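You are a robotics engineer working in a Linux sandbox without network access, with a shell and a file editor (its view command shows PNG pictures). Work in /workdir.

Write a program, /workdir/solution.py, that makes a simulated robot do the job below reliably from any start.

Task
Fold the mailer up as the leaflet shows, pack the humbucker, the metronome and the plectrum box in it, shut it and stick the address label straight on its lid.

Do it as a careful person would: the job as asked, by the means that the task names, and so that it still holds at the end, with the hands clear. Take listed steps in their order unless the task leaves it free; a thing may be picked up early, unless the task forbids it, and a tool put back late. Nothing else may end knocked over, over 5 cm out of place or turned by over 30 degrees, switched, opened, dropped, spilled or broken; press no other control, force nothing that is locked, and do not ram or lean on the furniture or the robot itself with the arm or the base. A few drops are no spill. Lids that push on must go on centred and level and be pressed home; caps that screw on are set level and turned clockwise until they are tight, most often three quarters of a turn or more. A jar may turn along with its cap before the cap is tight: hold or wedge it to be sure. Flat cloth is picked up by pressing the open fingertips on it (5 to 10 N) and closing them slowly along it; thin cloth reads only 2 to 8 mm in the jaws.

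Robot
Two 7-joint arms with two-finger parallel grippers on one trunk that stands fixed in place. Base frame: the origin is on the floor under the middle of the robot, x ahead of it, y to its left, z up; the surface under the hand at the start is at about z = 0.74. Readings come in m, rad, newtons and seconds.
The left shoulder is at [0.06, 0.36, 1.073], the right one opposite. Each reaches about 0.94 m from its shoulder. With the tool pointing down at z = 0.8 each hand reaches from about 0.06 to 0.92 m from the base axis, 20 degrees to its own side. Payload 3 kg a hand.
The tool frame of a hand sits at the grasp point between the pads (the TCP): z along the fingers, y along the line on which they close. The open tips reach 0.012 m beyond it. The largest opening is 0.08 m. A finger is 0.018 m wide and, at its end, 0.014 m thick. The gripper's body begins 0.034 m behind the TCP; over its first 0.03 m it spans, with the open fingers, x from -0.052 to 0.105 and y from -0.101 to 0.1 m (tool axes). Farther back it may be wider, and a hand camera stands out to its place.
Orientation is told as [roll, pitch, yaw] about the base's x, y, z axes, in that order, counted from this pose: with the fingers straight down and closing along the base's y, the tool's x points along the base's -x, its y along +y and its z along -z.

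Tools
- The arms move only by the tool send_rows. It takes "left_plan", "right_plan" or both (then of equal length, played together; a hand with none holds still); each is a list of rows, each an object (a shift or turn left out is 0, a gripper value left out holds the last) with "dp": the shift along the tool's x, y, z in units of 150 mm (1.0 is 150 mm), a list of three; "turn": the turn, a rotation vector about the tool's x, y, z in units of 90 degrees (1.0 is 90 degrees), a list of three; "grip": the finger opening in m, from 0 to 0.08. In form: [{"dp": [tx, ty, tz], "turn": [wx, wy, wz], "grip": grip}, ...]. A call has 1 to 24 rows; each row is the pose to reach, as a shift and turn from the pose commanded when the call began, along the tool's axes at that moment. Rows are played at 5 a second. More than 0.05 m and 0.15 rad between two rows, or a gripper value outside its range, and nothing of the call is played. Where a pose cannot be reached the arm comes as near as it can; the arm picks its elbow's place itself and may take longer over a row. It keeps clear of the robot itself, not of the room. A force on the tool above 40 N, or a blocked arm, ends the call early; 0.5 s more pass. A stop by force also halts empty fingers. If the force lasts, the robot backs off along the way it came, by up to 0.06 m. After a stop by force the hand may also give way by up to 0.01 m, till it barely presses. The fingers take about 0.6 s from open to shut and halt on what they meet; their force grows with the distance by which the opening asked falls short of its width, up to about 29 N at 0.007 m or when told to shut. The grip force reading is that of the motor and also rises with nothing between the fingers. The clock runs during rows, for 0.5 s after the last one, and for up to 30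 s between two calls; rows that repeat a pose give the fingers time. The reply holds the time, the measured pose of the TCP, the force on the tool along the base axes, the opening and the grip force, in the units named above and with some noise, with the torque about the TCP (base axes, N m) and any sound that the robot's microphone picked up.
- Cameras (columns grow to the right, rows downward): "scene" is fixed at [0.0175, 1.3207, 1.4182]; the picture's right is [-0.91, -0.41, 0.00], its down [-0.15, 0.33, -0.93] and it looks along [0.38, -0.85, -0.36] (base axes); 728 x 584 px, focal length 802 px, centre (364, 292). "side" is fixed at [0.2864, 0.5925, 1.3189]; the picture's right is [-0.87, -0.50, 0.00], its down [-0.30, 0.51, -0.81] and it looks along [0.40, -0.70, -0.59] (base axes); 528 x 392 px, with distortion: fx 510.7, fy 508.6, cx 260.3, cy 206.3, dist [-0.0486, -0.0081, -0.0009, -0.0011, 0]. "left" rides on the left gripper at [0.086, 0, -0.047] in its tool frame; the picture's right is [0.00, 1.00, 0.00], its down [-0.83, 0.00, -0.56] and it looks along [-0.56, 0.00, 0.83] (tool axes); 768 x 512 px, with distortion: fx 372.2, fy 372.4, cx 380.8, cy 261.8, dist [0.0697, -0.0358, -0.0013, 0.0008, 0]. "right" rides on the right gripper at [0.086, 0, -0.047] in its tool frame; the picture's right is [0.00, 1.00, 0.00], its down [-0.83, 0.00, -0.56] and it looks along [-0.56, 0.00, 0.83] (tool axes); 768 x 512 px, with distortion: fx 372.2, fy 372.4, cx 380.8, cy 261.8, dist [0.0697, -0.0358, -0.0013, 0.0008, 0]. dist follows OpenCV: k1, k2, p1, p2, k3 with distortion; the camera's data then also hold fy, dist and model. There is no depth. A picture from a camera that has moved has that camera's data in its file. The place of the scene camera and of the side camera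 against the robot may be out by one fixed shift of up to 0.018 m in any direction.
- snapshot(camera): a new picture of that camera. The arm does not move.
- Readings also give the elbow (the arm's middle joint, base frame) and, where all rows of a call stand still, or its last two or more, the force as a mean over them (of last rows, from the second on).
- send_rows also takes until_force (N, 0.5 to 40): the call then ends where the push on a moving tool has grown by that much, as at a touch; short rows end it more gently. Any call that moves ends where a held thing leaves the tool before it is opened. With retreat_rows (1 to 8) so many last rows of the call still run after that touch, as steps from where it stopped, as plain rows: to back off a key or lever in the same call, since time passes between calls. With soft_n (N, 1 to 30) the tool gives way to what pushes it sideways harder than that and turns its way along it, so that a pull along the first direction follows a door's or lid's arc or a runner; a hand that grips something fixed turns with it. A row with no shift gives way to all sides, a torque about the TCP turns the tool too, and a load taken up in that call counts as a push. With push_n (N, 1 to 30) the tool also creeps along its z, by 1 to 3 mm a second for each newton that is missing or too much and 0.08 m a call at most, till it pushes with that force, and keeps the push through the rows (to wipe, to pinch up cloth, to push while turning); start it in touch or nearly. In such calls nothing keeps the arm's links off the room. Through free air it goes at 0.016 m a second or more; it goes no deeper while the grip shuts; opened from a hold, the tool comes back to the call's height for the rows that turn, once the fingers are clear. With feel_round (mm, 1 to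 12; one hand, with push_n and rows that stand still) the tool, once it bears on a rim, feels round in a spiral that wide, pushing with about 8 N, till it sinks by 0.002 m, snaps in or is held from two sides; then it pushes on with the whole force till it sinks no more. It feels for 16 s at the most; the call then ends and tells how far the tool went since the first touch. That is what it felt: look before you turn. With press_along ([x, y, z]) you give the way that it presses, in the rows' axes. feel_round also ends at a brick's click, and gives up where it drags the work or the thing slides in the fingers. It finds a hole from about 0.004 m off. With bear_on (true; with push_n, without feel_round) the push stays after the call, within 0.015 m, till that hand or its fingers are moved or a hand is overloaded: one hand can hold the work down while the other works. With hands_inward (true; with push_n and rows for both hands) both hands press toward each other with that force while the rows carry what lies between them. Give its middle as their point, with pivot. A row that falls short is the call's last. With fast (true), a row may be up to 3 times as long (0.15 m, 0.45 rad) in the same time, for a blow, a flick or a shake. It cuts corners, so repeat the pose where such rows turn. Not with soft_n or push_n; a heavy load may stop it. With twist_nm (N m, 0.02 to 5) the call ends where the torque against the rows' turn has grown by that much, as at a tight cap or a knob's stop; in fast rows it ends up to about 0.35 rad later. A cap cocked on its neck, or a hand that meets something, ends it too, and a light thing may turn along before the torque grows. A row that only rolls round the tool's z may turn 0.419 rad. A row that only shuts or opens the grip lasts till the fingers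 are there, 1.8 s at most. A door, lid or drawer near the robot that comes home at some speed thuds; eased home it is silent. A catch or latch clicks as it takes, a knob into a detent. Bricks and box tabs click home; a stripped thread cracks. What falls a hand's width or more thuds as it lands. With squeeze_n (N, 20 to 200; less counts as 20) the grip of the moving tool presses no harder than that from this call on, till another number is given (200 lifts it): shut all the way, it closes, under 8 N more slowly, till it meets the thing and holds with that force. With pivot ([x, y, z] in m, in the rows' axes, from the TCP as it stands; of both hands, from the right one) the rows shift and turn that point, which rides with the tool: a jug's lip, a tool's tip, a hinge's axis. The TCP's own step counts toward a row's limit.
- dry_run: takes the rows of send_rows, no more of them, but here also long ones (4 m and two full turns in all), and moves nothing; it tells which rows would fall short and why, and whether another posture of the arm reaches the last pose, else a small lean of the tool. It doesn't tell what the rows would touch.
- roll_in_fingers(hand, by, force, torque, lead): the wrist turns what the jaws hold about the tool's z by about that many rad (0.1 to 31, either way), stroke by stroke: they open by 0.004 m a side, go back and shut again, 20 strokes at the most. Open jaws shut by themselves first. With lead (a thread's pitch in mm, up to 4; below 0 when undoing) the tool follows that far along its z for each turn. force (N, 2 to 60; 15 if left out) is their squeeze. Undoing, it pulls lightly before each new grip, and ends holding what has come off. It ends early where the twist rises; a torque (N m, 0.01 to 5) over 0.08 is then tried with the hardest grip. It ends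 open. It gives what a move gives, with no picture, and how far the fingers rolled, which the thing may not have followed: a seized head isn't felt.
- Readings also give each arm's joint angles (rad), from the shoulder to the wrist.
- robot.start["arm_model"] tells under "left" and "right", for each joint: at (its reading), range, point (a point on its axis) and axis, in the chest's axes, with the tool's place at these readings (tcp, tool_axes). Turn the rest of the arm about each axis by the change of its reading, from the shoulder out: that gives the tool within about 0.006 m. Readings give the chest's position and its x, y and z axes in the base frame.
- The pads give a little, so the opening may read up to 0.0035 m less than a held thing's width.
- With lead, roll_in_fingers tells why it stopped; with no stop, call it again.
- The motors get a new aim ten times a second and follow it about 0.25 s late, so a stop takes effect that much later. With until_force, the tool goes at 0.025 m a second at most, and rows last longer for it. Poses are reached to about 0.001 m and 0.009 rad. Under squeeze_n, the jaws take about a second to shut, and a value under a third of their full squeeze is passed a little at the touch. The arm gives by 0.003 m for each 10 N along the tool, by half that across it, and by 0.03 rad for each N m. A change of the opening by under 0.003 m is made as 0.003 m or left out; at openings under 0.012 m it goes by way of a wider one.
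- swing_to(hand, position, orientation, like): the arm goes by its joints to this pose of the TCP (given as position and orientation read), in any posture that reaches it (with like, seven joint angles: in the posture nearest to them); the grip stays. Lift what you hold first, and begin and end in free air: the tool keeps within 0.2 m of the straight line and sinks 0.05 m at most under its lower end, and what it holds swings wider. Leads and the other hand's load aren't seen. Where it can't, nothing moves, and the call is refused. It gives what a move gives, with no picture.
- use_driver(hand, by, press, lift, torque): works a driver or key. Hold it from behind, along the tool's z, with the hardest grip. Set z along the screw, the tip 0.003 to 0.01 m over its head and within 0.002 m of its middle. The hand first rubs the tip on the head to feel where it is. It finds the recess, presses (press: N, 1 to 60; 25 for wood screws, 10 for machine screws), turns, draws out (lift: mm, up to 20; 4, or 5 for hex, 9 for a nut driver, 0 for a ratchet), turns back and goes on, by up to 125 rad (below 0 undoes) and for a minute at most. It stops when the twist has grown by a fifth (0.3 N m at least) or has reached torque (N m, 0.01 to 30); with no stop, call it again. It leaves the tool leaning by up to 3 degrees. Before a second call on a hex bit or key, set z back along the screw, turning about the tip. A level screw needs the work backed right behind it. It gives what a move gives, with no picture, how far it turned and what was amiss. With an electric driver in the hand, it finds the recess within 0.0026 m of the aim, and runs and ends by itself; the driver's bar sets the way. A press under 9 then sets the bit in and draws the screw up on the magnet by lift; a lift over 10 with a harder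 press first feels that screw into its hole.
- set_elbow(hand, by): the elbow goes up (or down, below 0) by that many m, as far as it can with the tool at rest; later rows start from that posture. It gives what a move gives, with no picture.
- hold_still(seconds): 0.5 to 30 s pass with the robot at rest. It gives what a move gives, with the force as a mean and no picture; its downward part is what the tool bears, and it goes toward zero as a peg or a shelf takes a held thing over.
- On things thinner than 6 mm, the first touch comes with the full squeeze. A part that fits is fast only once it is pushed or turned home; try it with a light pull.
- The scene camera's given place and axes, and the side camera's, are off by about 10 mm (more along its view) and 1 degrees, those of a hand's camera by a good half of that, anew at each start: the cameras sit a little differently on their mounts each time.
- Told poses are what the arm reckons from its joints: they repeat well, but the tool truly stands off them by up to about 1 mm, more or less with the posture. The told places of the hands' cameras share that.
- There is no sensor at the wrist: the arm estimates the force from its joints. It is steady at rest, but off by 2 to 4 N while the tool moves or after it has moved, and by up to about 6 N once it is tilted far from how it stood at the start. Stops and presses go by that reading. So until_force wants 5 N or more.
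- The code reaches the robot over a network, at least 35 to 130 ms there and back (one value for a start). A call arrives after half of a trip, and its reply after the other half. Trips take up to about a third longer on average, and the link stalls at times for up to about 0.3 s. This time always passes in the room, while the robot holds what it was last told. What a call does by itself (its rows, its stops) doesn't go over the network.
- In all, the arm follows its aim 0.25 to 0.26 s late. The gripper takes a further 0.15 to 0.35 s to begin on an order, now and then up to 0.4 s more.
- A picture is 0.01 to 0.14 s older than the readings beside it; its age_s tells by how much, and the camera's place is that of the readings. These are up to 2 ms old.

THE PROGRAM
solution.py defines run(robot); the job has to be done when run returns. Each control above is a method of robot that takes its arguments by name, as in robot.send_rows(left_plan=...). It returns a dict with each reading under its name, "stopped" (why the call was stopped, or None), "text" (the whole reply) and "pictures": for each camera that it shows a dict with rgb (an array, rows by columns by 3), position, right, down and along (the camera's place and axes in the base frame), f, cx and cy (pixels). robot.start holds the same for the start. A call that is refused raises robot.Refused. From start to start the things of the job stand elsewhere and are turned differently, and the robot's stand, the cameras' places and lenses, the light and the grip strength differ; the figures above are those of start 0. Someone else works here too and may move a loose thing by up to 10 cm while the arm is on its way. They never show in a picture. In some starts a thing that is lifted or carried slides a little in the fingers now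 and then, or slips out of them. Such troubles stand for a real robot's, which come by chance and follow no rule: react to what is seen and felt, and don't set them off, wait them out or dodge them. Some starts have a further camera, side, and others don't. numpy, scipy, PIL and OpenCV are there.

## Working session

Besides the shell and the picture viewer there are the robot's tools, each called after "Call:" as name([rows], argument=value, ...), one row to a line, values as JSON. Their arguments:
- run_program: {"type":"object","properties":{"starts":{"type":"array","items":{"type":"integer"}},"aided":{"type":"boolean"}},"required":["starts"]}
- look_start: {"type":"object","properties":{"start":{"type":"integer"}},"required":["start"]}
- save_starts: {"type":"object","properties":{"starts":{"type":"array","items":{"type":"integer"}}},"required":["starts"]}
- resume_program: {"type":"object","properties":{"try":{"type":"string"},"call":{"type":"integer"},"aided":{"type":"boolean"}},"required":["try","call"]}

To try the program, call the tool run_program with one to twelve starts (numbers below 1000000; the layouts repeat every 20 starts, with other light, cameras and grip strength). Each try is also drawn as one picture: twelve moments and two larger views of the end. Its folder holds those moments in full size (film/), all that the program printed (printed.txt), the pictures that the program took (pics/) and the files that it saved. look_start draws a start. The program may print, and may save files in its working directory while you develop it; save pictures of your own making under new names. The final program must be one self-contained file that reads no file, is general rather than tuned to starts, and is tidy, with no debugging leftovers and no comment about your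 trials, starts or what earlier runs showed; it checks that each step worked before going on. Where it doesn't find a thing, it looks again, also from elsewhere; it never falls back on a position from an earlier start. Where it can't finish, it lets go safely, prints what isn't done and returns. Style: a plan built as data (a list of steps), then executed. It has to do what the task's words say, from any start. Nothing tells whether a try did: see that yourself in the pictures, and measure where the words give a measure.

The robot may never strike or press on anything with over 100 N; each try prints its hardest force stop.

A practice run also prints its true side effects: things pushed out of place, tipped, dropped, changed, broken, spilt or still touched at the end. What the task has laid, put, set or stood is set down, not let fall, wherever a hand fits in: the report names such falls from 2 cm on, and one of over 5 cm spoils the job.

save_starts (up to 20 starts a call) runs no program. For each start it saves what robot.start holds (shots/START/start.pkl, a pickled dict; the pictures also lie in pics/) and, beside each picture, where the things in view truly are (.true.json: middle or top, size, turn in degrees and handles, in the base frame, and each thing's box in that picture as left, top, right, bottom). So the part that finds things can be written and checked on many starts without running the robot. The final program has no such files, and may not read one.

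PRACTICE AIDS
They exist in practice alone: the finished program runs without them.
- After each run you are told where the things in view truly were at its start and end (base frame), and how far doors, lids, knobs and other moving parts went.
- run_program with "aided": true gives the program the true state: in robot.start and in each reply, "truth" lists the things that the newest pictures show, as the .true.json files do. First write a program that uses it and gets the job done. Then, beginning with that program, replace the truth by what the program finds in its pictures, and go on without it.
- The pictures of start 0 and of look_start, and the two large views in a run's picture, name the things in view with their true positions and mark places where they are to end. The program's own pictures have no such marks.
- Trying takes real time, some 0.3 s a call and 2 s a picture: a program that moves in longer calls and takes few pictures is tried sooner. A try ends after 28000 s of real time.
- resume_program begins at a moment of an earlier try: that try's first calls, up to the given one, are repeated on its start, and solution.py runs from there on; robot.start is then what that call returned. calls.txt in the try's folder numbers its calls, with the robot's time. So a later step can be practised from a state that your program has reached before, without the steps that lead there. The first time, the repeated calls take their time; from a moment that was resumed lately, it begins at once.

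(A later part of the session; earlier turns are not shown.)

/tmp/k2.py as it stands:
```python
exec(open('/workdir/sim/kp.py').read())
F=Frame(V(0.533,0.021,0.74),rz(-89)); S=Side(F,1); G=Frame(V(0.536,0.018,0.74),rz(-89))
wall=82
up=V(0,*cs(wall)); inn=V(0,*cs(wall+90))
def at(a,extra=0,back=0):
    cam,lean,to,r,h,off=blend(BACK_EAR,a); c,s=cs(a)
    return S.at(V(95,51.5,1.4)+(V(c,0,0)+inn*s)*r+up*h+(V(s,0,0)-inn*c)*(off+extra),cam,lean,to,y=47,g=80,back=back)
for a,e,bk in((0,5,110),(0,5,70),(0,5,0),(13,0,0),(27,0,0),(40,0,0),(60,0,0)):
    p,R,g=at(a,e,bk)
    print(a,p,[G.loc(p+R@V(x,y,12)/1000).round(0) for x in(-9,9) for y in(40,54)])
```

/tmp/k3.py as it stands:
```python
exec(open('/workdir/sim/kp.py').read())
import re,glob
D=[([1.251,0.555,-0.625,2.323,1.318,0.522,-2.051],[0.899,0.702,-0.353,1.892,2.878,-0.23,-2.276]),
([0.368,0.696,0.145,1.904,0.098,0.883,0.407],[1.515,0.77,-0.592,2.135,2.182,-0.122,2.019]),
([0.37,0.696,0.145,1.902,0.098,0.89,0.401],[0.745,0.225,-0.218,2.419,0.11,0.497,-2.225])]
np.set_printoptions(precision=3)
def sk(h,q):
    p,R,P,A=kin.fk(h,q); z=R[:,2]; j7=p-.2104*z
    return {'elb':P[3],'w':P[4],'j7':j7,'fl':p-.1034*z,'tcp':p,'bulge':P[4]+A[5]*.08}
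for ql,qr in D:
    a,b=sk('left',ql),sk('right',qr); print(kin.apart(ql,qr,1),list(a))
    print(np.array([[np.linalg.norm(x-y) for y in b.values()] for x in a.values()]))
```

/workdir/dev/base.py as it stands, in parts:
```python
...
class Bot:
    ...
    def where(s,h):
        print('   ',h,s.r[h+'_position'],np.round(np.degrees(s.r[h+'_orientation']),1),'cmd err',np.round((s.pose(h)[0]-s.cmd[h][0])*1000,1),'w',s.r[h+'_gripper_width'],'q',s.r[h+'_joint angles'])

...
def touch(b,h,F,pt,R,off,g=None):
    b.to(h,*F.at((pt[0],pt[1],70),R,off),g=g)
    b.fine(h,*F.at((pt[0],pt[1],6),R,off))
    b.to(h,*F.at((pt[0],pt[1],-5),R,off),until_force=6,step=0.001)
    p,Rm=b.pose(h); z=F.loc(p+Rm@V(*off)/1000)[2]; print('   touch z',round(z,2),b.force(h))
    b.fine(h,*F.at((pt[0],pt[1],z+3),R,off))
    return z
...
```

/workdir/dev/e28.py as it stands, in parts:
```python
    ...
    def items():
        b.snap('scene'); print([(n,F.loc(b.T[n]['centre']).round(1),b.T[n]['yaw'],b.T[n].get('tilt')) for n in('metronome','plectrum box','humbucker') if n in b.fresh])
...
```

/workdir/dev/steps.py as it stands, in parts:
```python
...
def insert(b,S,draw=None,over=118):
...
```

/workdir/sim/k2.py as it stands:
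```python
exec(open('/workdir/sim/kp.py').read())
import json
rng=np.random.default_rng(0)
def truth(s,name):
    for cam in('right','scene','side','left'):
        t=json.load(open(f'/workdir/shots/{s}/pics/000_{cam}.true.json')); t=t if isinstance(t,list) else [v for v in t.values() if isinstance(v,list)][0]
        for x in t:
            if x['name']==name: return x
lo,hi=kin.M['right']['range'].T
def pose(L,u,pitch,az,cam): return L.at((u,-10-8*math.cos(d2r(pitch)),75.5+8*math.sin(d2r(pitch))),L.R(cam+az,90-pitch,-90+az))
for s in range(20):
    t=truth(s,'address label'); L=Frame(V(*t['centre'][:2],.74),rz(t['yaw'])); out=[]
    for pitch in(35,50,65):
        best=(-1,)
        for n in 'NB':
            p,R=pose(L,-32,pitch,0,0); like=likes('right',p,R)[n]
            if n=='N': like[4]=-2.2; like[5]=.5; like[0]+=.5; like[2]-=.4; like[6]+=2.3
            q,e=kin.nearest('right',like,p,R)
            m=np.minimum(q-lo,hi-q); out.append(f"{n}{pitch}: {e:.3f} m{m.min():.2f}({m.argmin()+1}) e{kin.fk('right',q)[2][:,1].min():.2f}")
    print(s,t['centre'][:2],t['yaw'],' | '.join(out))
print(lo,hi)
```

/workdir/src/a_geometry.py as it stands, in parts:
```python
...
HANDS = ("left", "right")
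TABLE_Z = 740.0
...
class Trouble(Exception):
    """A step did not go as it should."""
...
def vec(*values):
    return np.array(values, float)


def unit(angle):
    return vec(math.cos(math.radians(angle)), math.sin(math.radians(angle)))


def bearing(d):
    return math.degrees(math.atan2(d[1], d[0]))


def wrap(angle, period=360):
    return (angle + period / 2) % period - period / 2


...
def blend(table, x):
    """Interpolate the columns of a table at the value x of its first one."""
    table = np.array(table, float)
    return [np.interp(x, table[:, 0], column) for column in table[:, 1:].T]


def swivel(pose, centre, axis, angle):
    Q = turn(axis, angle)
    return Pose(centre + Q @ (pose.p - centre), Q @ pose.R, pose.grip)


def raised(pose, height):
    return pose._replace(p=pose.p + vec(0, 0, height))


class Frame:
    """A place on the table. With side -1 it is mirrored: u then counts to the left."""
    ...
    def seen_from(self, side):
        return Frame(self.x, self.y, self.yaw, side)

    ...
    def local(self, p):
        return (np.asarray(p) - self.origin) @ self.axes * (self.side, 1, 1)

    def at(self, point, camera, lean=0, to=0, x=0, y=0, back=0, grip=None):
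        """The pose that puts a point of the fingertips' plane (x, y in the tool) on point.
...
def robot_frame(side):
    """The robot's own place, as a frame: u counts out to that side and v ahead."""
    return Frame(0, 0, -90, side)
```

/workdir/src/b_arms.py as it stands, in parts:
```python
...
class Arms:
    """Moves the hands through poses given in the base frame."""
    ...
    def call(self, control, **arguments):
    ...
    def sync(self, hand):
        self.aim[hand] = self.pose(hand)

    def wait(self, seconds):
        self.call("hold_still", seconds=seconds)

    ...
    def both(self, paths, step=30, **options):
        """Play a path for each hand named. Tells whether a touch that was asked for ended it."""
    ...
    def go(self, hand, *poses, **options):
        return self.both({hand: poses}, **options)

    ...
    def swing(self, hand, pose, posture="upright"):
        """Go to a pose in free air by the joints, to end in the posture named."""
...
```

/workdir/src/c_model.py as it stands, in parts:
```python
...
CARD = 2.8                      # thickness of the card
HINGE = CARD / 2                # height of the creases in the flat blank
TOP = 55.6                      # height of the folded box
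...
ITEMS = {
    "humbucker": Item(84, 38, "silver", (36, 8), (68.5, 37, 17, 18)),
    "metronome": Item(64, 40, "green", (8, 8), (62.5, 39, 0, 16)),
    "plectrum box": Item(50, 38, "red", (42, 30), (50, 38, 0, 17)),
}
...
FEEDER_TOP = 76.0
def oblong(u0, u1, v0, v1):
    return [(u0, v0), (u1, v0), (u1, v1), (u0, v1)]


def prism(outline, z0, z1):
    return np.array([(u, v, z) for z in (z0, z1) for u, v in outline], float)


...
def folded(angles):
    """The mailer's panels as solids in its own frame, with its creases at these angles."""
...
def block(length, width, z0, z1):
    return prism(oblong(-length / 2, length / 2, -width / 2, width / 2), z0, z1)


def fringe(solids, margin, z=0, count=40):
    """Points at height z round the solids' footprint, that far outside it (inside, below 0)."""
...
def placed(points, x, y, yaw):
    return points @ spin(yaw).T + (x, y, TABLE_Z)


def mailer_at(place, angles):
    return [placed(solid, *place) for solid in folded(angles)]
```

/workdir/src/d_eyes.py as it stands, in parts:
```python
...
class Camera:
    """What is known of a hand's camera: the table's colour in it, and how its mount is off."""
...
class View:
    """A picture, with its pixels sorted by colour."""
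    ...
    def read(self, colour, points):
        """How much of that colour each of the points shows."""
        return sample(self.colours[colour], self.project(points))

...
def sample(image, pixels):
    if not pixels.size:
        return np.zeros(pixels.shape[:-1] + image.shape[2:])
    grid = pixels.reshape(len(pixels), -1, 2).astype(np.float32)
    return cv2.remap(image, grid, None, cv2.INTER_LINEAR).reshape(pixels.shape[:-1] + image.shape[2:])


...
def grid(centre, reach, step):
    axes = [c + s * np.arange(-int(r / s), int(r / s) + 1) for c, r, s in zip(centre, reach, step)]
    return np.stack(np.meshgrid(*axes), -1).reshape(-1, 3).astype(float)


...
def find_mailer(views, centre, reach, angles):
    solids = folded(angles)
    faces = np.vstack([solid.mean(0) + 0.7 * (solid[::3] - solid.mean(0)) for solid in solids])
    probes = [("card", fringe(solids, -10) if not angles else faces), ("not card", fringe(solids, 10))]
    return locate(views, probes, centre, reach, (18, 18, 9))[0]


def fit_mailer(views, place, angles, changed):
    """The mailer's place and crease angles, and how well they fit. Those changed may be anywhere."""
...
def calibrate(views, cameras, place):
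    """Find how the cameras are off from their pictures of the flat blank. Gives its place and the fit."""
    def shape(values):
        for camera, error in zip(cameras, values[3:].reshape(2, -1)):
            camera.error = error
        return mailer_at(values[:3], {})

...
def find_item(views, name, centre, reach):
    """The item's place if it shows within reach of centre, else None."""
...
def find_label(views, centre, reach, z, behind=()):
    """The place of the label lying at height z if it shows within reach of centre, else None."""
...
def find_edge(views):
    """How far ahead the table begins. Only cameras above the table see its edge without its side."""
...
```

View /workdir/v/a.png

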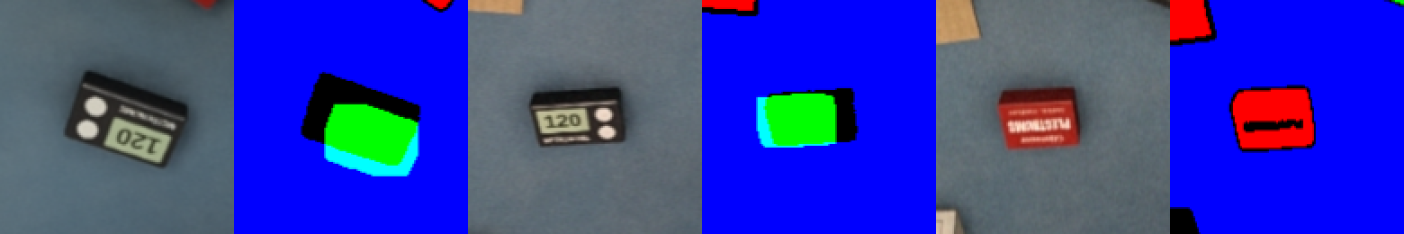

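```bash
cd /workdir; cat > src/e_job.py <<'E'
# ---------------------------------------------------------------- the state of the job

class Room:
    """A map of how far each spot of the bench is from anything in the way."""

    CELL = 4
    SPOTS = np.insert(np.mgrid[100:1000:CELL, -700:700:CELL], 2, TABLE_Z, 0).transpose(1, 2, 0).astype(float)

    def __init__(self, blocked):
        self.blocked = blocked
        outside, inside = (cv2.distanceTransform(np.uint8(mask), cv2.DIST_L2, 5) for mask in (~blocked, blocked))
        self.distance = (outside - inside) * self.CELL

    @classmethod
    def cells(cls, points):
        return (points - cls.SPOTS[0, 0])[..., 1::-1] / cls.CELL

    @classmethod
    def under(cls, solids):
        mask = np.zeros(cls.SPOTS.shape[:2], np.uint8)
        for solid in solids:
            cv2.fillConvexPoly(mask, cv2.convexHull(np.int32(cls.cells(solid) + 0.5)), 1)
        return mask > 0

    def with_(self, solids):
        return Room(self.blocked | self.under(solids))

    def crowding(self, points, places, margin):
        """For each place of a shape, how deep its points come into the margin round what is in the way."""
        spots = np.array([placed(points, *place) for place in places])
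        return np.maximum(margin - sample(self.distance, self.cells(spots)), 0).max(1)


class Job:
    """The robot and what it knows of the bench."""

    def __init__(self, robot):
        self.arms = Arms(robot)
        self.cameras = {}
        self.place, self.angles = None, {}      # of the mailer
        self.items, self.label = {}, None       # where they were last seen
        self.edge, self.room, self.sites = None, None, {}
        self.latched, self.packed, self.labelled = set(), set(), False

    def box(self, side=1):
        return Frame(*self.place, side)

    def view(self, hand):
        picture = self.arms.call("snapshot", camera=hand)["pictures"][hand]
        if hand not in self.cameras:
            self.cameras[hand] = Camera(picture)
        return View(self.cameras[hand], picture, self.arms.opening(hand))

    def views_from(self, poses):
        self.arms.both({hand: [pose] for hand, pose in poses.items()}, step=45)
        self.arms.wait(0.5)
        return [self.view(hand) for hand in poses]

    def look(self, *changed):
        """Find the mailer from both ends, and the angles of the creases that have changed."""
        views = []
        for ahead, height in ((0, 230), (-70, 300)):
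            ends = [Frame(*self.place[:2], -90, side) for side in (-1, 1)]
            views += self.views_from({end.hand: station(end, ahead, height) for end in ends})
            place, angles, share = fit_mailer(views, self.place, self.angles, changed)
            if share < 0.6:
                moved = find_mailer(views, self.place, (126, 126, 36), self.angles)
                place, angles, share = fit_mailer(views, moved, self.angles, changed)
            if share > 0.6:
                self.place, self.angles = place, angles
                return
        raise Trouble("the mailer does not look as it should")

    def back_off(self):
        """Let go gently and take both hands up and away."""
        arms = self.arms
        for hand in HANDS:
            arms.sync(hand)
            pose, opening = arms.aim[hand], arms.opening(hand) + 14
            back = pose._replace(p=pose.p - 60 * pose.R[:, 2])
            arms.go(hand, raised(pose, 3)._replace(grip=opening))
            arms.go(hand, raised(back, 10), raised(back, max(1020 - back.p[2], 10)), step=15)
        for side in (-1, 1):
            home = robot_frame(side)
            arms.swing(home.hand, home.at((240, 450, 290), -90, grip=80))


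def station(end, ahead=0, height=230):
    """Where a hand waits and looks, beside its end of the mailer."""
    pose = end.at((200, ahead, height), 0, grip=80)
    pose.p[0] = max(pose.p[0], 400)
    return pose


E
cat > src/f_bench.py <<'E'
# ---------------------------------------------------------------- making room and laying out the blank

# Views of the bench: fingertips, bearing of the camera, lean and its bearing, in the robot's frame.
SURVEY = [((200, 430, 330), -90, 18, 90), ((170, 450, 190), -50, 0, 0),
          ((170, 520, 260), 0, 0, 0), ((190, 560, 290), 70, 0, 0)]
SECOND_SURVEY = [((330, 560, 330), -90, 10, 90), ((130, 600, 300), -60, 0, 0),
                 ((300, 450, 290), 0, 20, 180), ((260, 640, 290), 40, 0, 0)]
OVERHANG = 75                   # the floor's middle lies this far in from the edge while the lid is levered up
MIDDLE = vec(0, 36, 0)          # the blank turns about this point
BLANK = fringe(folded({}), 1, count=90)

# For each stage: where the mailer best stands (x, y), and the oblongs round it that the hands need clear.
SITES = {
    "front": ((None, 40), [(-250, 250, -100, 110), (-140, 260, 100, 265)]),
    "left": ((525, 20), [(-335, 215, -75, 90), (-150, 150, 0, 150)]),
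    "right": ((525, 130), [(-110, 345, -75, 90), (-150, 150, 0, 150)]),
    "packing": ((525, 80), [(-260, 200, -70, 110)]),
}


def site_solids(name):
    return [prism(oblong(*area), 0, 0) for area in SITES[name][1]]


def survey(job):
    """Look round, set the cameras right by the blank, and find everything."""
    views = []
    for poses in (SURVEY, SECOND_SURVEY):
        for pose in poses:
            views += job.views_from({robot_frame(side).hand: robot_frame(side).at(*pose, grip=80) for side in (-1, 1)})
        place = find_mailer(views[:2] + views[-4:-2], (520, -30, 0), (240, 250, 180), {})
        job.place, share = calibrate(views, [job.cameras[hand] for hand in HANDS], place)
        job.items = {name: find_item(views[::2], name, (560, 200), (320, 260)) for name in ITEMS}
        job.label = find_feeder(views[1::2], (520, -360, -90), (260, 200, 90))
        if share > 0.5 and job.label is not None and all(place is not None for place in job.items.values()):
            break
    else:
        raise Trouble("not everything of the job is in sight")
    job.edge = find_edge(views)
    clear, seen = (sum(view.read(colour, Room.SPOTS) for view in views) for colour in ("ground", "seen"))
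    loose = mailer_at(job.place, {}) + [placed(fringe(folded({}), 8), *job.place)][:0]
    loose += [placed(block(130, 100, 0, 0), *place) for place in job.items.values()]
    free = cv2.dilate(np.uint8(Room.under(loose)), np.ones((5, 5), np.uint8)) > 0
    free |= (clear > 0.55 * seen + 0.1) | (Room.SPOTS[..., 0] < job.edge + 12)
    job.room = Room(~free | (Room.SPOTS[..., 0] < 180)).with_([placed(FEEDER, *job.label)])
    for name, ((x, y), _) in SITES.items():
        best = vec(x or job.edge + OVERHANG, y, -90)
        places = grid(best, (0 if x is None else 60, 70, 0), (5, 5, 1))
        crowding = job.room.crowding(fringe(site_solids(name), 1, count=120), places, 10)
        job.sites[name] = places[np.argmin(4 * crowding + np.linalg.norm(places - best, axis=1))]


def find_feeder(views, centre, reach):
    """The place of the label that the feeder holds out."""
    return find_label(views, centre, reach, FEEDER_TOP, [("dark", vec((-30, 50, 75), (0, 70, 75), (30, 50, 75)))])


def route(job, goal):
    """Places of the blank on the least crowded way to goal: it is shifted, turned and shifted again."""
    start, end = (vec(*placed(MIDDLE, *place)[:2], place[2]) for place in (job.place, goal))
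    angle = wrap(end[2] - start[2])
    ways = []
    for angle in [angle] + [angle - math.copysign(360, angle)] * (abs(angle) > 130):
        for via in [start, end, *grid((job.edge + 170, 20, 0), (80, 100, 0), (20, 20, 1))]:
            stops = vec(start, (*via[:2], start[2]), (*via[:2], start[2] + angle), (*end[:2], start[2] + angle))
            lengths = np.linalg.norm(np.diff(stops, axis=0) * (1, 1, 3), axis=1)
            way = np.vstack([np.linspace(a, b, int(length / 14) + 2)[1:] for a, b, length in zip(stops, stops[1:], lengths)])
            way = vec(*[(*placed(-MIDDLE, *place)[:2], place[2]) for place in way])
            ways.append((np.mean(job.room.crowding(BLANK, way, 25) ** 2) * len(way) + lengths.sum(), way))
    return min(ways, key=lambda way: way[0])[1]


def cage(place, hold, z, gap):
    """Poses with the shut fingertips in two opposite corners between an ear and a side wall."""
    flip, diagonal, camera = hold
    along_u, along_v = (14, 9) if camera else (9, 14)
    ends = [Frame(*place[:2], place[2] + flip, side) for side in (-1, 1)]
    return {end.hand: end.at((142.2 + along_u + gap, -end.side * diagonal * (52.8 + along_v + gap), z), camera, grip=0)
            for end in ends}


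def cage_fits(job, place, hold):
    poses = cage(place, hold, 0, 6)
    hands = [(*pose.p[:2], bearing(pose.R[:, 0])) for pose in poses.values()]
    return (abs(wrap(bearing(poses["left"].p - poses["right"].p) - 90)) < 60 and min(x for x, _, _ in hands) > 265
            and not job.room.crowding(HAND, hands[1:], 6).any())


def lay_out_blank(job):
    """Move the flat blank between two fingertips until it lies square at the table's edge."""
    arms = job.arms

    def move(*poses, **options):
        return arms.both({hand: [pose[hand] for pose in poses] for hand in HANDS}, **options)

    job.look()
    for _ in range(7):
        if blank_is_laid_out(job):
            return
        way = [job.place, *route(job, job.sites["front"])]
        holds = [(flip, diagonal, camera) for camera in (-90, 0) for flip in (0, 180) for diagonal in (1, -1)]
        ends = [next((i for i, place in enumerate(way) if not cage_fits(job, place, hold)), len(way)) for hold in holds]
        hold, way = holds[np.argmax(ends)], way[:max(ends)]
        if len(way) < 2:
            raise Trouble("there is no room for the hands at the blank")
        move(cage(way[0], hold, 110, 6), cage(way[0], hold, 10, 6), step=45)
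        if not move(cage(way[0], hold, 0.9, 6), step=3, until_force=7):
            move(*[cage(place, hold, 0.9, 1.5) for place in way], step=15)
            job.place = way[-1]
        move(cage(job.place, hold, 1.5, 5), cage(job.place, hold, 110, 5))
        job.look()


def blank_is_laid_out(job):
    x, y, yaw = job.place - job.sites["front"]
    return abs(x) < 3 and abs(y) < 8 and abs(wrap(yaw)) < 2


def over(place, z, shift=0, grip=None):
    """The left hand over an item, to close across it, with the fingertips at z."""
    x, y, yaw = place
    return Frame(x, y, 60 - (60 - yaw) % 180).at((0, 0, z), 180, x=-shift, grip=grip)


def sight(job, name):
    """Look at an item from above; where it is not there, look round."""
    for out, camera, reach in ((0, None, 10), (0, None, 130), (0, -40, 130), (150, 0, 320), (-100, -90, 320)):
        x, y, _ = place = job.items[name]
        if camera is not None:
            views = job.views_from({"left": robot_frame(-1).at((max(y - out / 3, 150), min(x, 700) - out / 2, 280), camera, grip=80)})
        elif reach == 10:
            views = job.views_from({"left": over(place, 150, grip=80)})
        found = find_item(views, name, (x, y), (reach, reach))
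        if found is not None:
            job.items[name] = found
            if camera is None and np.hypot(*(found - place)[:2]) < 25:
                return
            return sight(job, name)
    raise Trouble(f"the {name} is not in sight")


def pick(job, name, shift):
    """Take an item by its long sides, shift from its middle towards the camera, and lift it a little."""
    arms, width = job.arms, ITEMS[name].width
    for _ in range(4):
        arms.go("left", raised(arms.aim["left"], max(TABLE_Z + 230 - arms.aim["left"].p[2], 0)), step=45)
        sight(job, name)
        place = job.items[name]
        arms.go("left", over(place, 36, shift, width + 22), step=45)
        if not arms.go("left", over(place, 9, shift), step=6, until_force=8):
            arms.grip("left", 0)
            arms.go("left", over(place, 39, shift))
            if holds(job, name):
                return
            arms.go("left", over(place, 10, shift))
        arms.grip("left", min(arms.opening("left") + 20, 80))
    raise Trouble(f"the {name} could not be picked up")


def holds(job, name):
    return abs(job.arms.opening("left") - ITEMS[name].width + 1) < 5


def parking(job, name):
    """The best place for an item to wait: where it lies, unless it would be in the way there."""
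    item, place = ITEMS[name], job.items[name]
    needed = [placed(solid, *job.sites[site]) for site in SITES for solid in site_solids(site)]
    needed += [solid for stop in route(job, job.sites["front"])[::2] for solid in mailer_at(stop, {})]
    others = [placed(block(ITEMS[other].length, ITEMS[other].width, 0, 0), *job.items[other]) for other in ITEMS if other != name]
    tall = job.room.with_([placed(prism(oblong(-135, 135, 40, 100), 0, 0), *job.sites["packing"])])
    places = np.vstack([place, grid((570, 290, -30), (260, 130, 60), (10, 10, 30))])
    turned = vec(*[(x, y, 240 - (60 - yaw) % 180) for x, y, yaw in places])
    cost = np.linalg.norm((places - place)[:, :2], axis=1) / 10 + 10 * (np.arange(len(places)) > 0)
    cost += 5 * job.room.with_(needed).crowding(fringe([block(item.length, item.width, 0, 0)], 1), places, 12)
    cost += 5 * job.room.with_(others).crowding(fringe([block(item.length, item.width + 50, 0, 0)], 1), places, 4) * (np.arange(len(places)) > 0)
    cost += tall.crowding(HAND, turned, 10) + np.maximum(np.hypot(places[:, 0], places[:, 1]) - 830, 0)
    return places[cost.argmin()]


def make_room(job):
    """Move the items that lie where the blank or the hands will go."""
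    arms = job.arms
    for name in sorted(ITEMS, key=lambda name: -job.items[name][0]) * 2:
        goal = parking(job, name)
        if np.hypot(*(goal - job.items[name])[:2]) > 12:
            pick(job, name, 0)
            arms.go("left", over(goal, 39), over(goal, 16))
            arms.go("left", over(goal, 8.5), step=3, until_force=8)
            if holds(job, name):
                job.items[name] = goal
            arms.grip("left", ITEMS[name].width + 16)
            arms.go("left", over(goal, 60))
            sight(job, name)


E
cat > src/g_fold.py <<'E'
# ---------------------------------------------------------------- front and back walls
# Card springs back to about 0.6 of its fold, so each crease is folded well past square and held there.

def bear(arms, hand, above, force, height, drag=(0, 0, 0)):
    """Keep pressing the mailer down; above gives the hand's pose at a height over its touch."""
    low = above(-5)._replace(p=above(-5).p + drag)
    arms.go(hand, above(height), above(4))
    arms.go(hand, above(0), low, step=3)
    arms.go(hand, low, low, low, push_n=force, bear_on=True, press_along=(-low.R[2]).tolist())


def unbear(arms, hand, above, height):
    arms.go(hand, above(20))
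    arms.wait(0.5)
    arms.sync(hand)
    arms.go(hand, above(height))


def on_floor(box):
    return lambda z: box.at((-52, -4, CARD + z), -90, 22, 90, x=-9, grip=78)


def beside_lid(box, point):
    return box.at(point, -80, 55, 10, y=-40, grip=80)


def under_lid(box, angle, u=64):
    """One finger under the lid while lid and back wall stand at that angle."""
    return beside_lid(box, (u, *((51.5, HINGE) + 170 * unit(angle) + 13 * unit(angle - 90))))


def raise_back_wall(job):
    """Tip the blank over the table's edge, get a finger under the lid, and lift it."""
    arms, box = job.arms, job.box()
    arm_length = 96 - (box.point(-50, 0, 0)[0] - job.edge)

    def lever(z):
        return box.at((-50, -96, CARD + z), -90, x=-9, grip=30)

    arms.both({"left": [lever(60), lever(4)], "right": [beside_lid(box, (140, 140, 170)), beside_lid(box, (108, 218, 130))]})
    arms.go("left", lever(-arm_length * math.tan(math.radians(15)) - 1.5), step=2)
    arms.go("right", beside_lid(box, (108, 218, 34)), beside_lid(box, (62, 218, 34)), under_lid(box, 17))
    arms.go("left", lever(0), lever(3), lever(50))
    bear(arms, "left", on_floor(box), 28, 55, (-2, 0, 0))
    arms.go("right", *[under_lid(box, a) for a in (28, 37, 46, 54, 63, 72, 50, 35, 22)],
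            under_lid(box, 22, 104), beside_lid(box, (150, 180, 170)))
    unbear(arms, "left", on_floor(box), 120)
    job.angles["back wall"] = 34
    job.look("back wall")


def behind_front_wall(box, angle, gap=0):
    """The fingertip that pushes the front wall to that angle: first under its edge, then on its face."""
    along_wall, normal = unit(angle), unit(angle - 90)
    out, z = HINGE * normal + (53 * along_wall + 14 * unit(242) if angle < 62 else 39 * along_wall)
    return at_front(box, (30, -51.5 - out - gap, HINGE + z))


def at_front(box, point):
    return box.at(point, 90, 28, -90, x=9, y=-47, grip=80)


def fold_front_wall(job):
    arms, box = job.arms, job.box()
    way_in = [at_front(box, point) for point in ((160, -90, 130), (85, -100, 90), (35, -118, 40))]
    way_in[0].p[0] = max(way_in[0].p[0], 380)
    bear(arms, "left", on_floor(box), 28, 120)
    arms.swing("right", way_in[0], "lean back")
    arms.go("right", *way_in[1:], behind_front_wall(box, -4, 14),
            *[behind_front_wall(box, a) for a in np.linspace(-4, 143, 16)])
    arms.wait(10)
    arms.go("right", *[behind_front_wall(box, a) for a in (124, 105, 87, 68)], behind_front_wall(box, 68, 25), *way_in[::-1])
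    arms.swing("right", station(box))
    unbear(arms, "left", on_floor(box), 120)
    job.angles["front wall"] = 80
    job.look("front wall")


def fold_back_wall(job):
    arms, box = job.arms, job.box()
    start = min(job.angles["back wall"], 90) - 14

    def on_side_wall(z):
        return box.at((-183, 0, CARD + z), 180, 10, 180, x=9, grip=68)

    bear(arms, "left", on_side_wall, 28, 70)
    arms.go("right", beside_lid(box, (130, 180, 170)), under_lid(box, start, 104),
            *[under_lid(box, a) for a in np.linspace(start, 152, 16)])
    arms.wait(25)
    arms.go("right", *[under_lid(box, a) for a in np.linspace(143, 78, 8)], under_lid(box, 78, 104), station(box))
    unbear(arms, "left", on_side_wall, 90)
    job.angles["back wall"] = 80
    job.look("back wall")


# ---------------------------------------------------------------- ears and side walls

def on_front_wall(end, wall=90, grip=None, back=0, down=0):
    """The other hand pinching the front wall, which stands at that angle."""
    pose = end.at((-63, -51.5, 32.4 - down), 180, 22, 180, grip=grip, back=back)
    return swivel(pose, end.point(0, -51.5, HINGE), end.axes[:, 0], 90 - wall)


def pinch(arms, end, wall):
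    arms.swing(end.other, on_front_wall(end, wall, 30, 90), "lean out")
    arms.go(end.other, on_front_wall(end, wall, 30, 40), on_front_wall(end, wall, 30, 2))
    arms.grip(end.other, 0)
    arms.go(end.other, on_front_wall(end))


def unpinch(arms, end, wall):
    arms.go(end.other, on_front_wall(end))
    arms.grip(end.other, 30)
    arms.go(end.other, on_front_wall(end, wall), on_front_wall(end, wall, back=90))
    arms.swing(end.other, station(end.seen_from(-end.side)))


def slide(job, side, site):
    """Slide the pinched mailer to a site; the free hand goes along above it."""
    start, job.place = job.box(side), job.sites[site]
    end = job.box(side)
    job.arms.both({end.other: [on_front_wall(start, down=-1), on_front_wall(end, down=-1), on_front_wall(end)],
                   end.hand: [job.arms.aim[end.hand], station(end)]}, step=15)
    return end


def fold_front_ear(arms, end):
    def behind(angle, gap=0, z=27):
        normal = unit(angle - 90)
        point = (95, -51.5) + 31 * unit(angle) + normal * (HINGE + gap + np.abs(normal) @ (7, 9))
        return end.at((*point, z), -90, y=47, grip=80)

    arms.go(end.hand, behind(0, 8, 90), behind(0, 8), *map(behind, np.linspace(0, 148, 10)))
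    arms.wait(3)
    arms.go(end.hand, behind(124), behind(99), behind(75), behind(75, 6, 90))


# By the ear's angle: the camera's bearing, the lean along u and against v, the opening, and the
# fingertip's place along the ear, up the wall and off the ear.
BACK_EAR = [(0, 0, 36, 0, 80, 40, 26, 14), (30, -15, 36, 6, 80, 38, 26, 12), (55, -45, 30, 19, 60, 37, 28, 10),
            (75, -75, 24, 22, 25, 36, 29, 8), (100, -90, 24, 20, 10, 36, 29, 8), (150, -90, 24, 21, 10, 36, 29, 10)]


def fold_back_ear(arms, end, wall):
    up, inward, outward = vec(0, *unit(wall)), vec(0, *unit(wall + 90)), vec(1, 0, 0)

    def behind(angle, shift=(0, 0, 0), back=0):
        camera, lean_u, lean_v, grip, out, height, off = blend(BACK_EAR, angle)
        c, s = unit(angle)
        point = (95, 51.5, HINGE) + (outward * c + inward * s) * out + up * height + (outward * s - inward * c) * off
        return end.at(point + shift, camera, math.hypot(lean_u, lean_v), bearing((lean_u, -lean_v)),
                      y=grip / 2 + 7, grip=grip, back=back)

    arms.swing(end.hand, behind(0, (35, 0, 90)))
    arms.go(end.hand, behind(0, (35, 10, 0)), behind(0, (0, 10, 0)),
            *map(behind, (15, 30, 45, 63, 82, 100, 115, 130, 145)))
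    arms.wait(6)
    arms.go(end.hand, behind(100), behind(85), behind(85, (15, 0, 0)), behind(85, (15, 0, 0), 70))
    arms.swing(end.hand, end.at((200, -20, 130), -90, 10, grip=0))


# The way of the fingertip that rolls a side wall over: u, z, the hand's lean and its opening.
ROLL = [(209, 16, 26, 0), (198, 27, 32, 0), (182, 41, 39, 0), (165, 56, 45, 0), (147, 69, 48, 10),
        (130, 77, 50, 45), (116, 76, 50, 60), (100, 74, 50, 55), (84, 74, 47, 48), (71, 74, 45, 42),
        (62, 60, 25, 42), (63, 45, 10, 38), (70, 30, 0, 30), (80, 22, 0, 20)]
TUCK_IN = [(72, 22), (68, 15), (76, 16), (80, 18), (84, 20), (88, 22), (91, 23)]


def rolling(end, u, z, lean, grip):
    return end.at((u, np.interp(lean, (5, 25), (-20, -28)), z), -90, lean, y=grip / 2, grip=grip)


def astride(end, palm, grip, lean=0, out=0):
    """A finger on each side of the double wall, with the palm at that height."""
    pose = end.at((99.7 - max(grip, 9.7) / 2 + out, -20, palm - 46), -90, grip=grip)
    return swivel(pose, end.point(95, 0, 35), end.axes[:, 1], -end.side * lean)


def roll_side_wall(arms, end, first):
    """Tip the mailer to get a finger under the side wall, and roll that up, over and down."""
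    heel, angle = (212, 6) if first else (100, 9)
    tipped = swivel(on_front_wall(end, 85), end.point(-heel, 0, 0), end.axes[:, 1], -end.side * angle)
    path = [rolling(end, *row) for row in ROLL]
    outside = rolling(end, ROLL[0][0] + 25, *ROLL[0][1:])
    arms.both({end.other: [tipped], end.hand: [raised(outside, 80)]})
    arms.go(end.hand, outside)
    arms.both({end.other: [tipped, on_front_wall(end), on_front_wall(end, down=5)], end.hand: path[:2]}, step=8)
    for pose in path[2:]:
        arms.go(end.hand, pose, step=12)


def press_home(arms, end, *presses):
    """Press the double wall with the palm until its tab clicks into the floor."""
    clicks = arms.clicks
    for press in presses:
        if arms.clicks == clicks:
            arms.go(end.hand, *[astride(end, *press)] * 3, step=3)


def square_up(arms, end):
    """Stand the back wall upright, keep it so by clamping its ear, and stand the front wall upright."""
    far = end.seen_from(-end.side)
    arms.go(end.hand, astride(end, 63, 16), astride(end, 56, 16), step=3)
    unpinch(arms, end, 80)
    arms.go(end.other, beside_lid(far, (150, 150, 190)), under_lid(far, 62, 110), under_lid(far, 62, 40), under_lid(far, 76, 40))
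    arms.go(end.other, under_lid(far, 100, 40), step=10)
    arms.go(end.hand, *[astride(end, 56, 0)] * 2, step=3)
    arms.go(end.hand, *[astride(end, 52, 0, 2)] * 2, step=3)
    arms.go(end.other, under_lid(far, 76, 40), under_lid(far, 76, 110), station(far))
    pinch(arms, end, 82)
    arms.go(end.other, on_front_wall(end, 92), on_front_wall(end, 92, down=2))


def fold_end(job, side):
    """Fold in both ears of one end and roll its side wall over them until the tab clicks."""
    arms, first = job.arms, not job.latched
    pinch(arms, job.box(side), job.angles["front wall"])
    end = slide(job, side, job.box(side).hand)
    arms.go(end.other, on_front_wall(end, down=5))
    fold_front_ear(arms, end)
    fold_back_ear(arms, end, min(job.angles["back wall"], 87))
    roll_side_wall(arms, end, first)
    clicks = arms.clicks
    if first:
        square_up(arms, end)
    else:
        arms.go(end.hand, *[rolling(end, u, z, 0, 105 - u) for u, z in TUCK_IN], step=3)
        arms.go(end.hand, astride(end, 69, 11), astride(end, 55, 11), step=3)
    if arms.clicks == clicks:
        press_home(arms, end, (51, 12), (51, 0), (50, 12))
    if arms.clicks > clicks:
        job.latched.add(side)
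    arms.go(end.hand, astride(end, 60, 12), astride(end, 60, 30, out=8), astride(end, 150, 30, out=8))
    arms.swing(end.hand, station(end))
    if not first:
        end = slide(job, side, "packing")
    unpinch(arms, end, 87)
    job.angles.update({f"{end.hand} {name}": 90 for name in ("front ear", "back ear", "outer wall", "wall top", "inner wall")})
    job.angles.update({"front wall": 88, "back wall": 87})
    job.look()


E
cat > src/h_pack.py <<'E'
# ---------------------------------------------------------------- packing

def in_box(box, u, v, z, grip=None):
    return box.at((u, v, z), -90, grip=grip)


def look_in(job):
    """Note which items lie in the box, and where."""
    box = job.box()
    views = job.views_from({"left": in_box(box, 0, -50, 170, 80)})
    for name in ITEMS:
        place = find_item(views, name, job.place[:2], (30, 70))
        if place is not None and abs(box.local((*place[:2], 0))[0]) < 75:
            job.items[name] = place
            job.packed.add(name)


def spread(arms, box):
    """Push the items on both sides outward, to make room for the fingers between them."""
    arms.go("left", in_box(box, 0, -30, 90, 0), in_box(box, 0, -3, 40), in_box(box, 0, -3, 13))
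    arms.go("left", *[in_box(box, 0, -3, 13, grip) for grip in (12, 22, 30, 35, 39, 39, 33)])
    arms.go("left", in_box(box, 0, -3, 40), in_box(box, 0, -30, 90))


def pack(job, name, u):
    arms, box = job.arms, job.box()
    if not u:
        spread(arms, box)
    arms.go("left", in_box(box, -260, -30, 220), step=45)
    pick(job, name, 8.5)
    v = box.local(arms.aim["left"].p)[1]
    arms.go("left", raised(arms.aim["left"], 40), in_box(box, -260, v, 79), in_box(box, -260, -30, 79),
            in_box(box, u, -30, 79), in_box(box, u, -5, 72), in_box(box, u, -5, 30), step=40)
    arms.go("left", in_box(box, u, -5, 12.2), step=4, until_force=8)
    arms.grip("left", arms.opening("left") + 6)
    arms.go("left", in_box(box, u, -5, 30), in_box(box, u, -30, 79))
    look_in(job)


# ---------------------------------------------------------------- wings, tuck flap and lid

def on_tuck_flap(end, v, grip=None, back=0, down=0):
    return end.at((4, v, 172 - down), 180, 28, 180, grip=grip, back=back)


def behind_wing(end, angle, gap=0, out=33, height=57):
    stance = (-68, 62, -24)
    normal = vec(*unit(90 - angle), 0)
    x, y, z = end.at((0, 0, 0), *stance).R.T @ end.axes @ (normal * (end.side, 1, 1))
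    finger = 9 * abs(x) + 14 * abs(y) + max(18 * z, 0)
    point = vec(*((87, 51.5) + out * unit(-angle)), TOP - HINGE + height)
    return end.at(point + normal * (HINGE + gap + finger), *stance, grip=0)


def fold_wing(job, side):
    """One hand holds the lid by its tuck flap and presses the box down; the other folds the wing."""
    arms, end = job.arms, job.box(side)
    low = on_tuck_flap(end, 51.5, down=4)
    arms.go(end.hand, station(end), step=45)
    arms.swing(end.other, on_tuck_flap(end, 43, 50, 70), "lean out")
    arms.go(end.other, on_tuck_flap(end, 45))
    arms.go(end.other, *[on_tuck_flap(end, 51.5, 0)] * 5)
    arms.go(end.other, low, step=2)
    arms.go(end.other, *[low] * 8, push_n=24, bear_on=True, press_along=(-low.R[2]).tolist())
    arms.swing(end.hand, end.at((170, 60, 170), -68, 62, -24, grip=0), "lean out")
    arms.go(end.hand, behind_wing(end, 0, 12, 45, 90), behind_wing(end, 0, 12),
            *[behind_wing(end, a) for a in np.linspace(7, 152, 16)])
    arms.wait(6)
    arms.go(end.hand, *[behind_wing(end, a) for a in (134, 116, 98, 80)], behind_wing(end, 80, 20),
            behind_wing(end, 80, 40, height=110))
    arms.swing(end.hand, station(end))
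    arms.go(end.other, *[on_tuck_flap(end, 51.5, 30, down=-12)] * 3)
    arms.sync(end.other)
    arms.go(end.other, on_tuck_flap(end, 49, 40, 70))
    arms.swing(end.other, station(end.seen_from(-side)))
    job.angles[end.hand + " lid wing"] = 84
    job.look(end.hand + " lid wing")


def on_lid(lid, length, out=0):
    """The point (v, z) that far along the lid and off its middle plane, the lid shut by that angle."""
    return (51.5, TOP - 1.3) + length * unit(90 + lid) + out * unit(lid)


def on_tuck(lid, tuck, length, out=0):
    return on_lid(lid, 99.7) + length * unit(90 + lid + tuck) + out * unit(lid + tuck)


def fork(box, point, lean, grip, finger=0, u=0):
    """Closing across the lid. Finger 1 aims the pad of the rear finger, -1 that of the front one."""
    return box.at((u, *point), 0, lean, -90, y=-finger * grip / 2, grip=grip)


def ridge(box, lid, tuck, on_flap, on_top, gap):
    """One fingertip on the tuck flap and the other on the lid."""
    front, rear = on_tuck(lid, tuck, on_flap, HINGE), on_lid(lid, on_top, HINGE + gap)
    return fork(box, front, bearing(rear - front), np.linalg.norm(rear - front), -1)


def fold_tuck_flap(arms, box):
    """Turn the flap forward in a pinch, then press its edge down."""
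    def on_edge(tuck, up):
        return fork(box, on_tuck(1, tuck, 46) + (0, HINGE + up + 14 * max(0, math.tan(math.radians(tuck - 90)))), 0, 0)

    arms.go("right", fork(box, (0, 260), 0, 50, u=190), fork(box, (42, 240), 0, 50), fork(box, (45, 158), 0, 50), step=45)
    arms.go("right", *[fork(box, (51, 158), 0, 0)] * 5)
    arms.go("right", *[fork(box, on_tuck(min(a / 2, 9), a, 2) - (0, 2.5), a + min(a / 2, 9), 0) for a in np.linspace(0, 51, 8)])
    arms.wait(2)
    arms.go("right", *[fork(box, on_tuck(lid, a, 2) - (0, 1), a + lid, 0) for a, lid in ((38, 6), (26, 2.5))])
    arms.go("right", *[fork(box, on_tuck(2, 28, 4), 30, 30)] * 3, fork(box, on_tuck(2, 28, 62), 30, 30))
    arms.go("right", on_edge(27, 15), on_edge(27, 15))
    arms.go("right", on_edge(27, -4), step=4)
    for angles in (np.linspace(27, 50, 7), np.linspace(50, 100, 7)):
        arms.go("right", *[on_edge(a, -np.interp(a, (27, 90), (5, 1))) for a in angles[1:]])
    arms.go("right", on_edge(80, 0), on_edge(60, 0), on_edge(50, 10), fork(box, (66, 200), 0, 80, 1))


# Tucking in: the angles of lid and flap, the fingertips' places on flap and lid, and the rear one's gap.
TUCKING = [(52, 56, 29, 86, 0), (52, 80, 29, 76, 3), (53, 100, 29, 68, 4), (55, 118, 29, 64, 4),
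           (60, 118, 29, 64, 4), (66, 117, 29, 64, 4), (70, 115, 28, 66, 3), (73, 110, 25, 68, 0),
           (77, 100, 20, 70, 0), (80, 85, 15, 72, 0)]


def shut_lid(job):
    arms, box = job.arms, job.box()

    def on_wall(z):
        return box.at((-95.5 - 0.7 * max(z - 4, 0), 0, TOP + z), 0, 76, 180, x=-9, grip=68)

    arms.go("left", box.at((-260, 0, 230), 0), step=45)
    arms.swing("left", box.at((-230, 0, 200), 0, 76, 180, grip=68), "lean out")
    bear(arms, "left", on_wall, 22, 50)
    fold_tuck_flap(arms, box)
    arms.go("right", fork(box, (66, 146), 0, 80, 1))
    arms.go("right", *[fork(box, on_lid(a, 88, HINGE), -a / 2, 80, 1) for a in np.linspace(0, 52, 7)])
    arms.go("right", *[fork(box, on_lid(52, 88, HINGE), -26, 42, 1)] * 3)
    for row in TUCKING:
        arms.go("right", ridge(box, *row), step=6)
    for lid, length, lean in ((82, 73, 6), (88, 76, 0), (91, 80, 0)):
        arms.go("right", fork(box, on_lid(lid, length, HINGE), lean, 60, 1), step=5)
    arms.wait(5)
    arms.go("right", fork(box, (-28, 70), 0, 60, 1), fork(box, (-28, 130), 0, 60, 1), step=10)
    unbear(arms, "left", on_wall, 60)
    arms.go("left", box.at((-230, 0, 200), 0, 76, 180))
    arms.swing("left", station(job.box(-1)))
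    job.angles.update({"back wall": 90, "lid": 90, "tuck flap": 90, "left lid wing": 90, "right lid wing": 90})
    job.look("lid", "tuck flap")


E
cat >> src/c_model.py <<'E'
FEEDER = prism(oblong(-62, 62, -8, 112), 0, FEEDER_TOP)           # in the frame of the label that it holds out
HAND = fringe([block(64, 202, 0, 0), prism(oblong(-52, 105, -20, 20), 0, 0)], 1, count=60)   # seen from above


E
cat sim/k3.py | head -50
```

```text
exec(open('/workdir/sim/k2.py').read().split("def pose")[0])
from scipy.optimize import least_squares
WALL=[.535,.525,.62,.545,.58,.64,.555,.585,.585,.52,.54,.545,.58,.54,.53,.535,.585,.595,.515,.555]
def tool(L,phi,psi,u=-32,r=9,flip=1):
    a=V(0,math.cos(d2r(phi)),-math.sin(d2r(phi))); e=V(1,0,0); z=a*math.cos(d2r(psi))+e*math.sin(d2r(psi)); x=flip*(e*math.cos(d2r(psi))-a*math.sin(d2r(psi)))
    R=L.M@np.array([x,np.cross(z,x),z]).T
    return L.at(V(u,-10,76)-a*r,R)
def posture(h,p,R,seed,wall):
    def res(q):
        P,Q,J,_=kin.fk(h,q)
        return np.r_[(P-p)*300,rotvec(Q@R.T)*100,np.maximum(.35-np.minimum(q-lo,hi-q),0)*2,np.maximum(-wall+.13-J[3:,1],0)*20,(q-seed)*.05]
    r=least_squares(res,np.clip(seed,lo+.01,hi-.01),bounds=(lo,hi),max_nfev=40); q=r.x
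    return q,r.cost,np.minimum(q-lo,hi-q).min(),wall+kin.fk(h,q)[2][3:,1].min()
if __name__=='__main__':
  for s in map(int,sys.argv[1:]):
    t=truth(s,'address label'); L=Frame(V(*t['centre'][:2],.74),rz(t['yaw'])); print(s,t['centre'][:2],t['yaw'])
    for phi in(45,60,72):
        out=[]
        for psi in(0,15,30,45):
            best=None
            for flip in(1,-1):
                p,R=tool(L,phi,psi,flip=flip)
                for n,like in likes('right',p,R).items():
                    like=np.array(like); like[6]=(like[6]+3.9)%(2*math.pi)-3.9
                    q,c,m,w=posture('right',p,R,like,WALL[s])
                    if best is None or c<best[0]: best=(c,m,w,flip,n,q)
            out.append(f"psi{psi}: c{best[0]:.2f} m{best[1]:.2f} w{best[2]:.2f} f{best[3]}{best[4]} q5={best[5][4]:.1f}")
        print('  ',phi,' | '.join(out))
```

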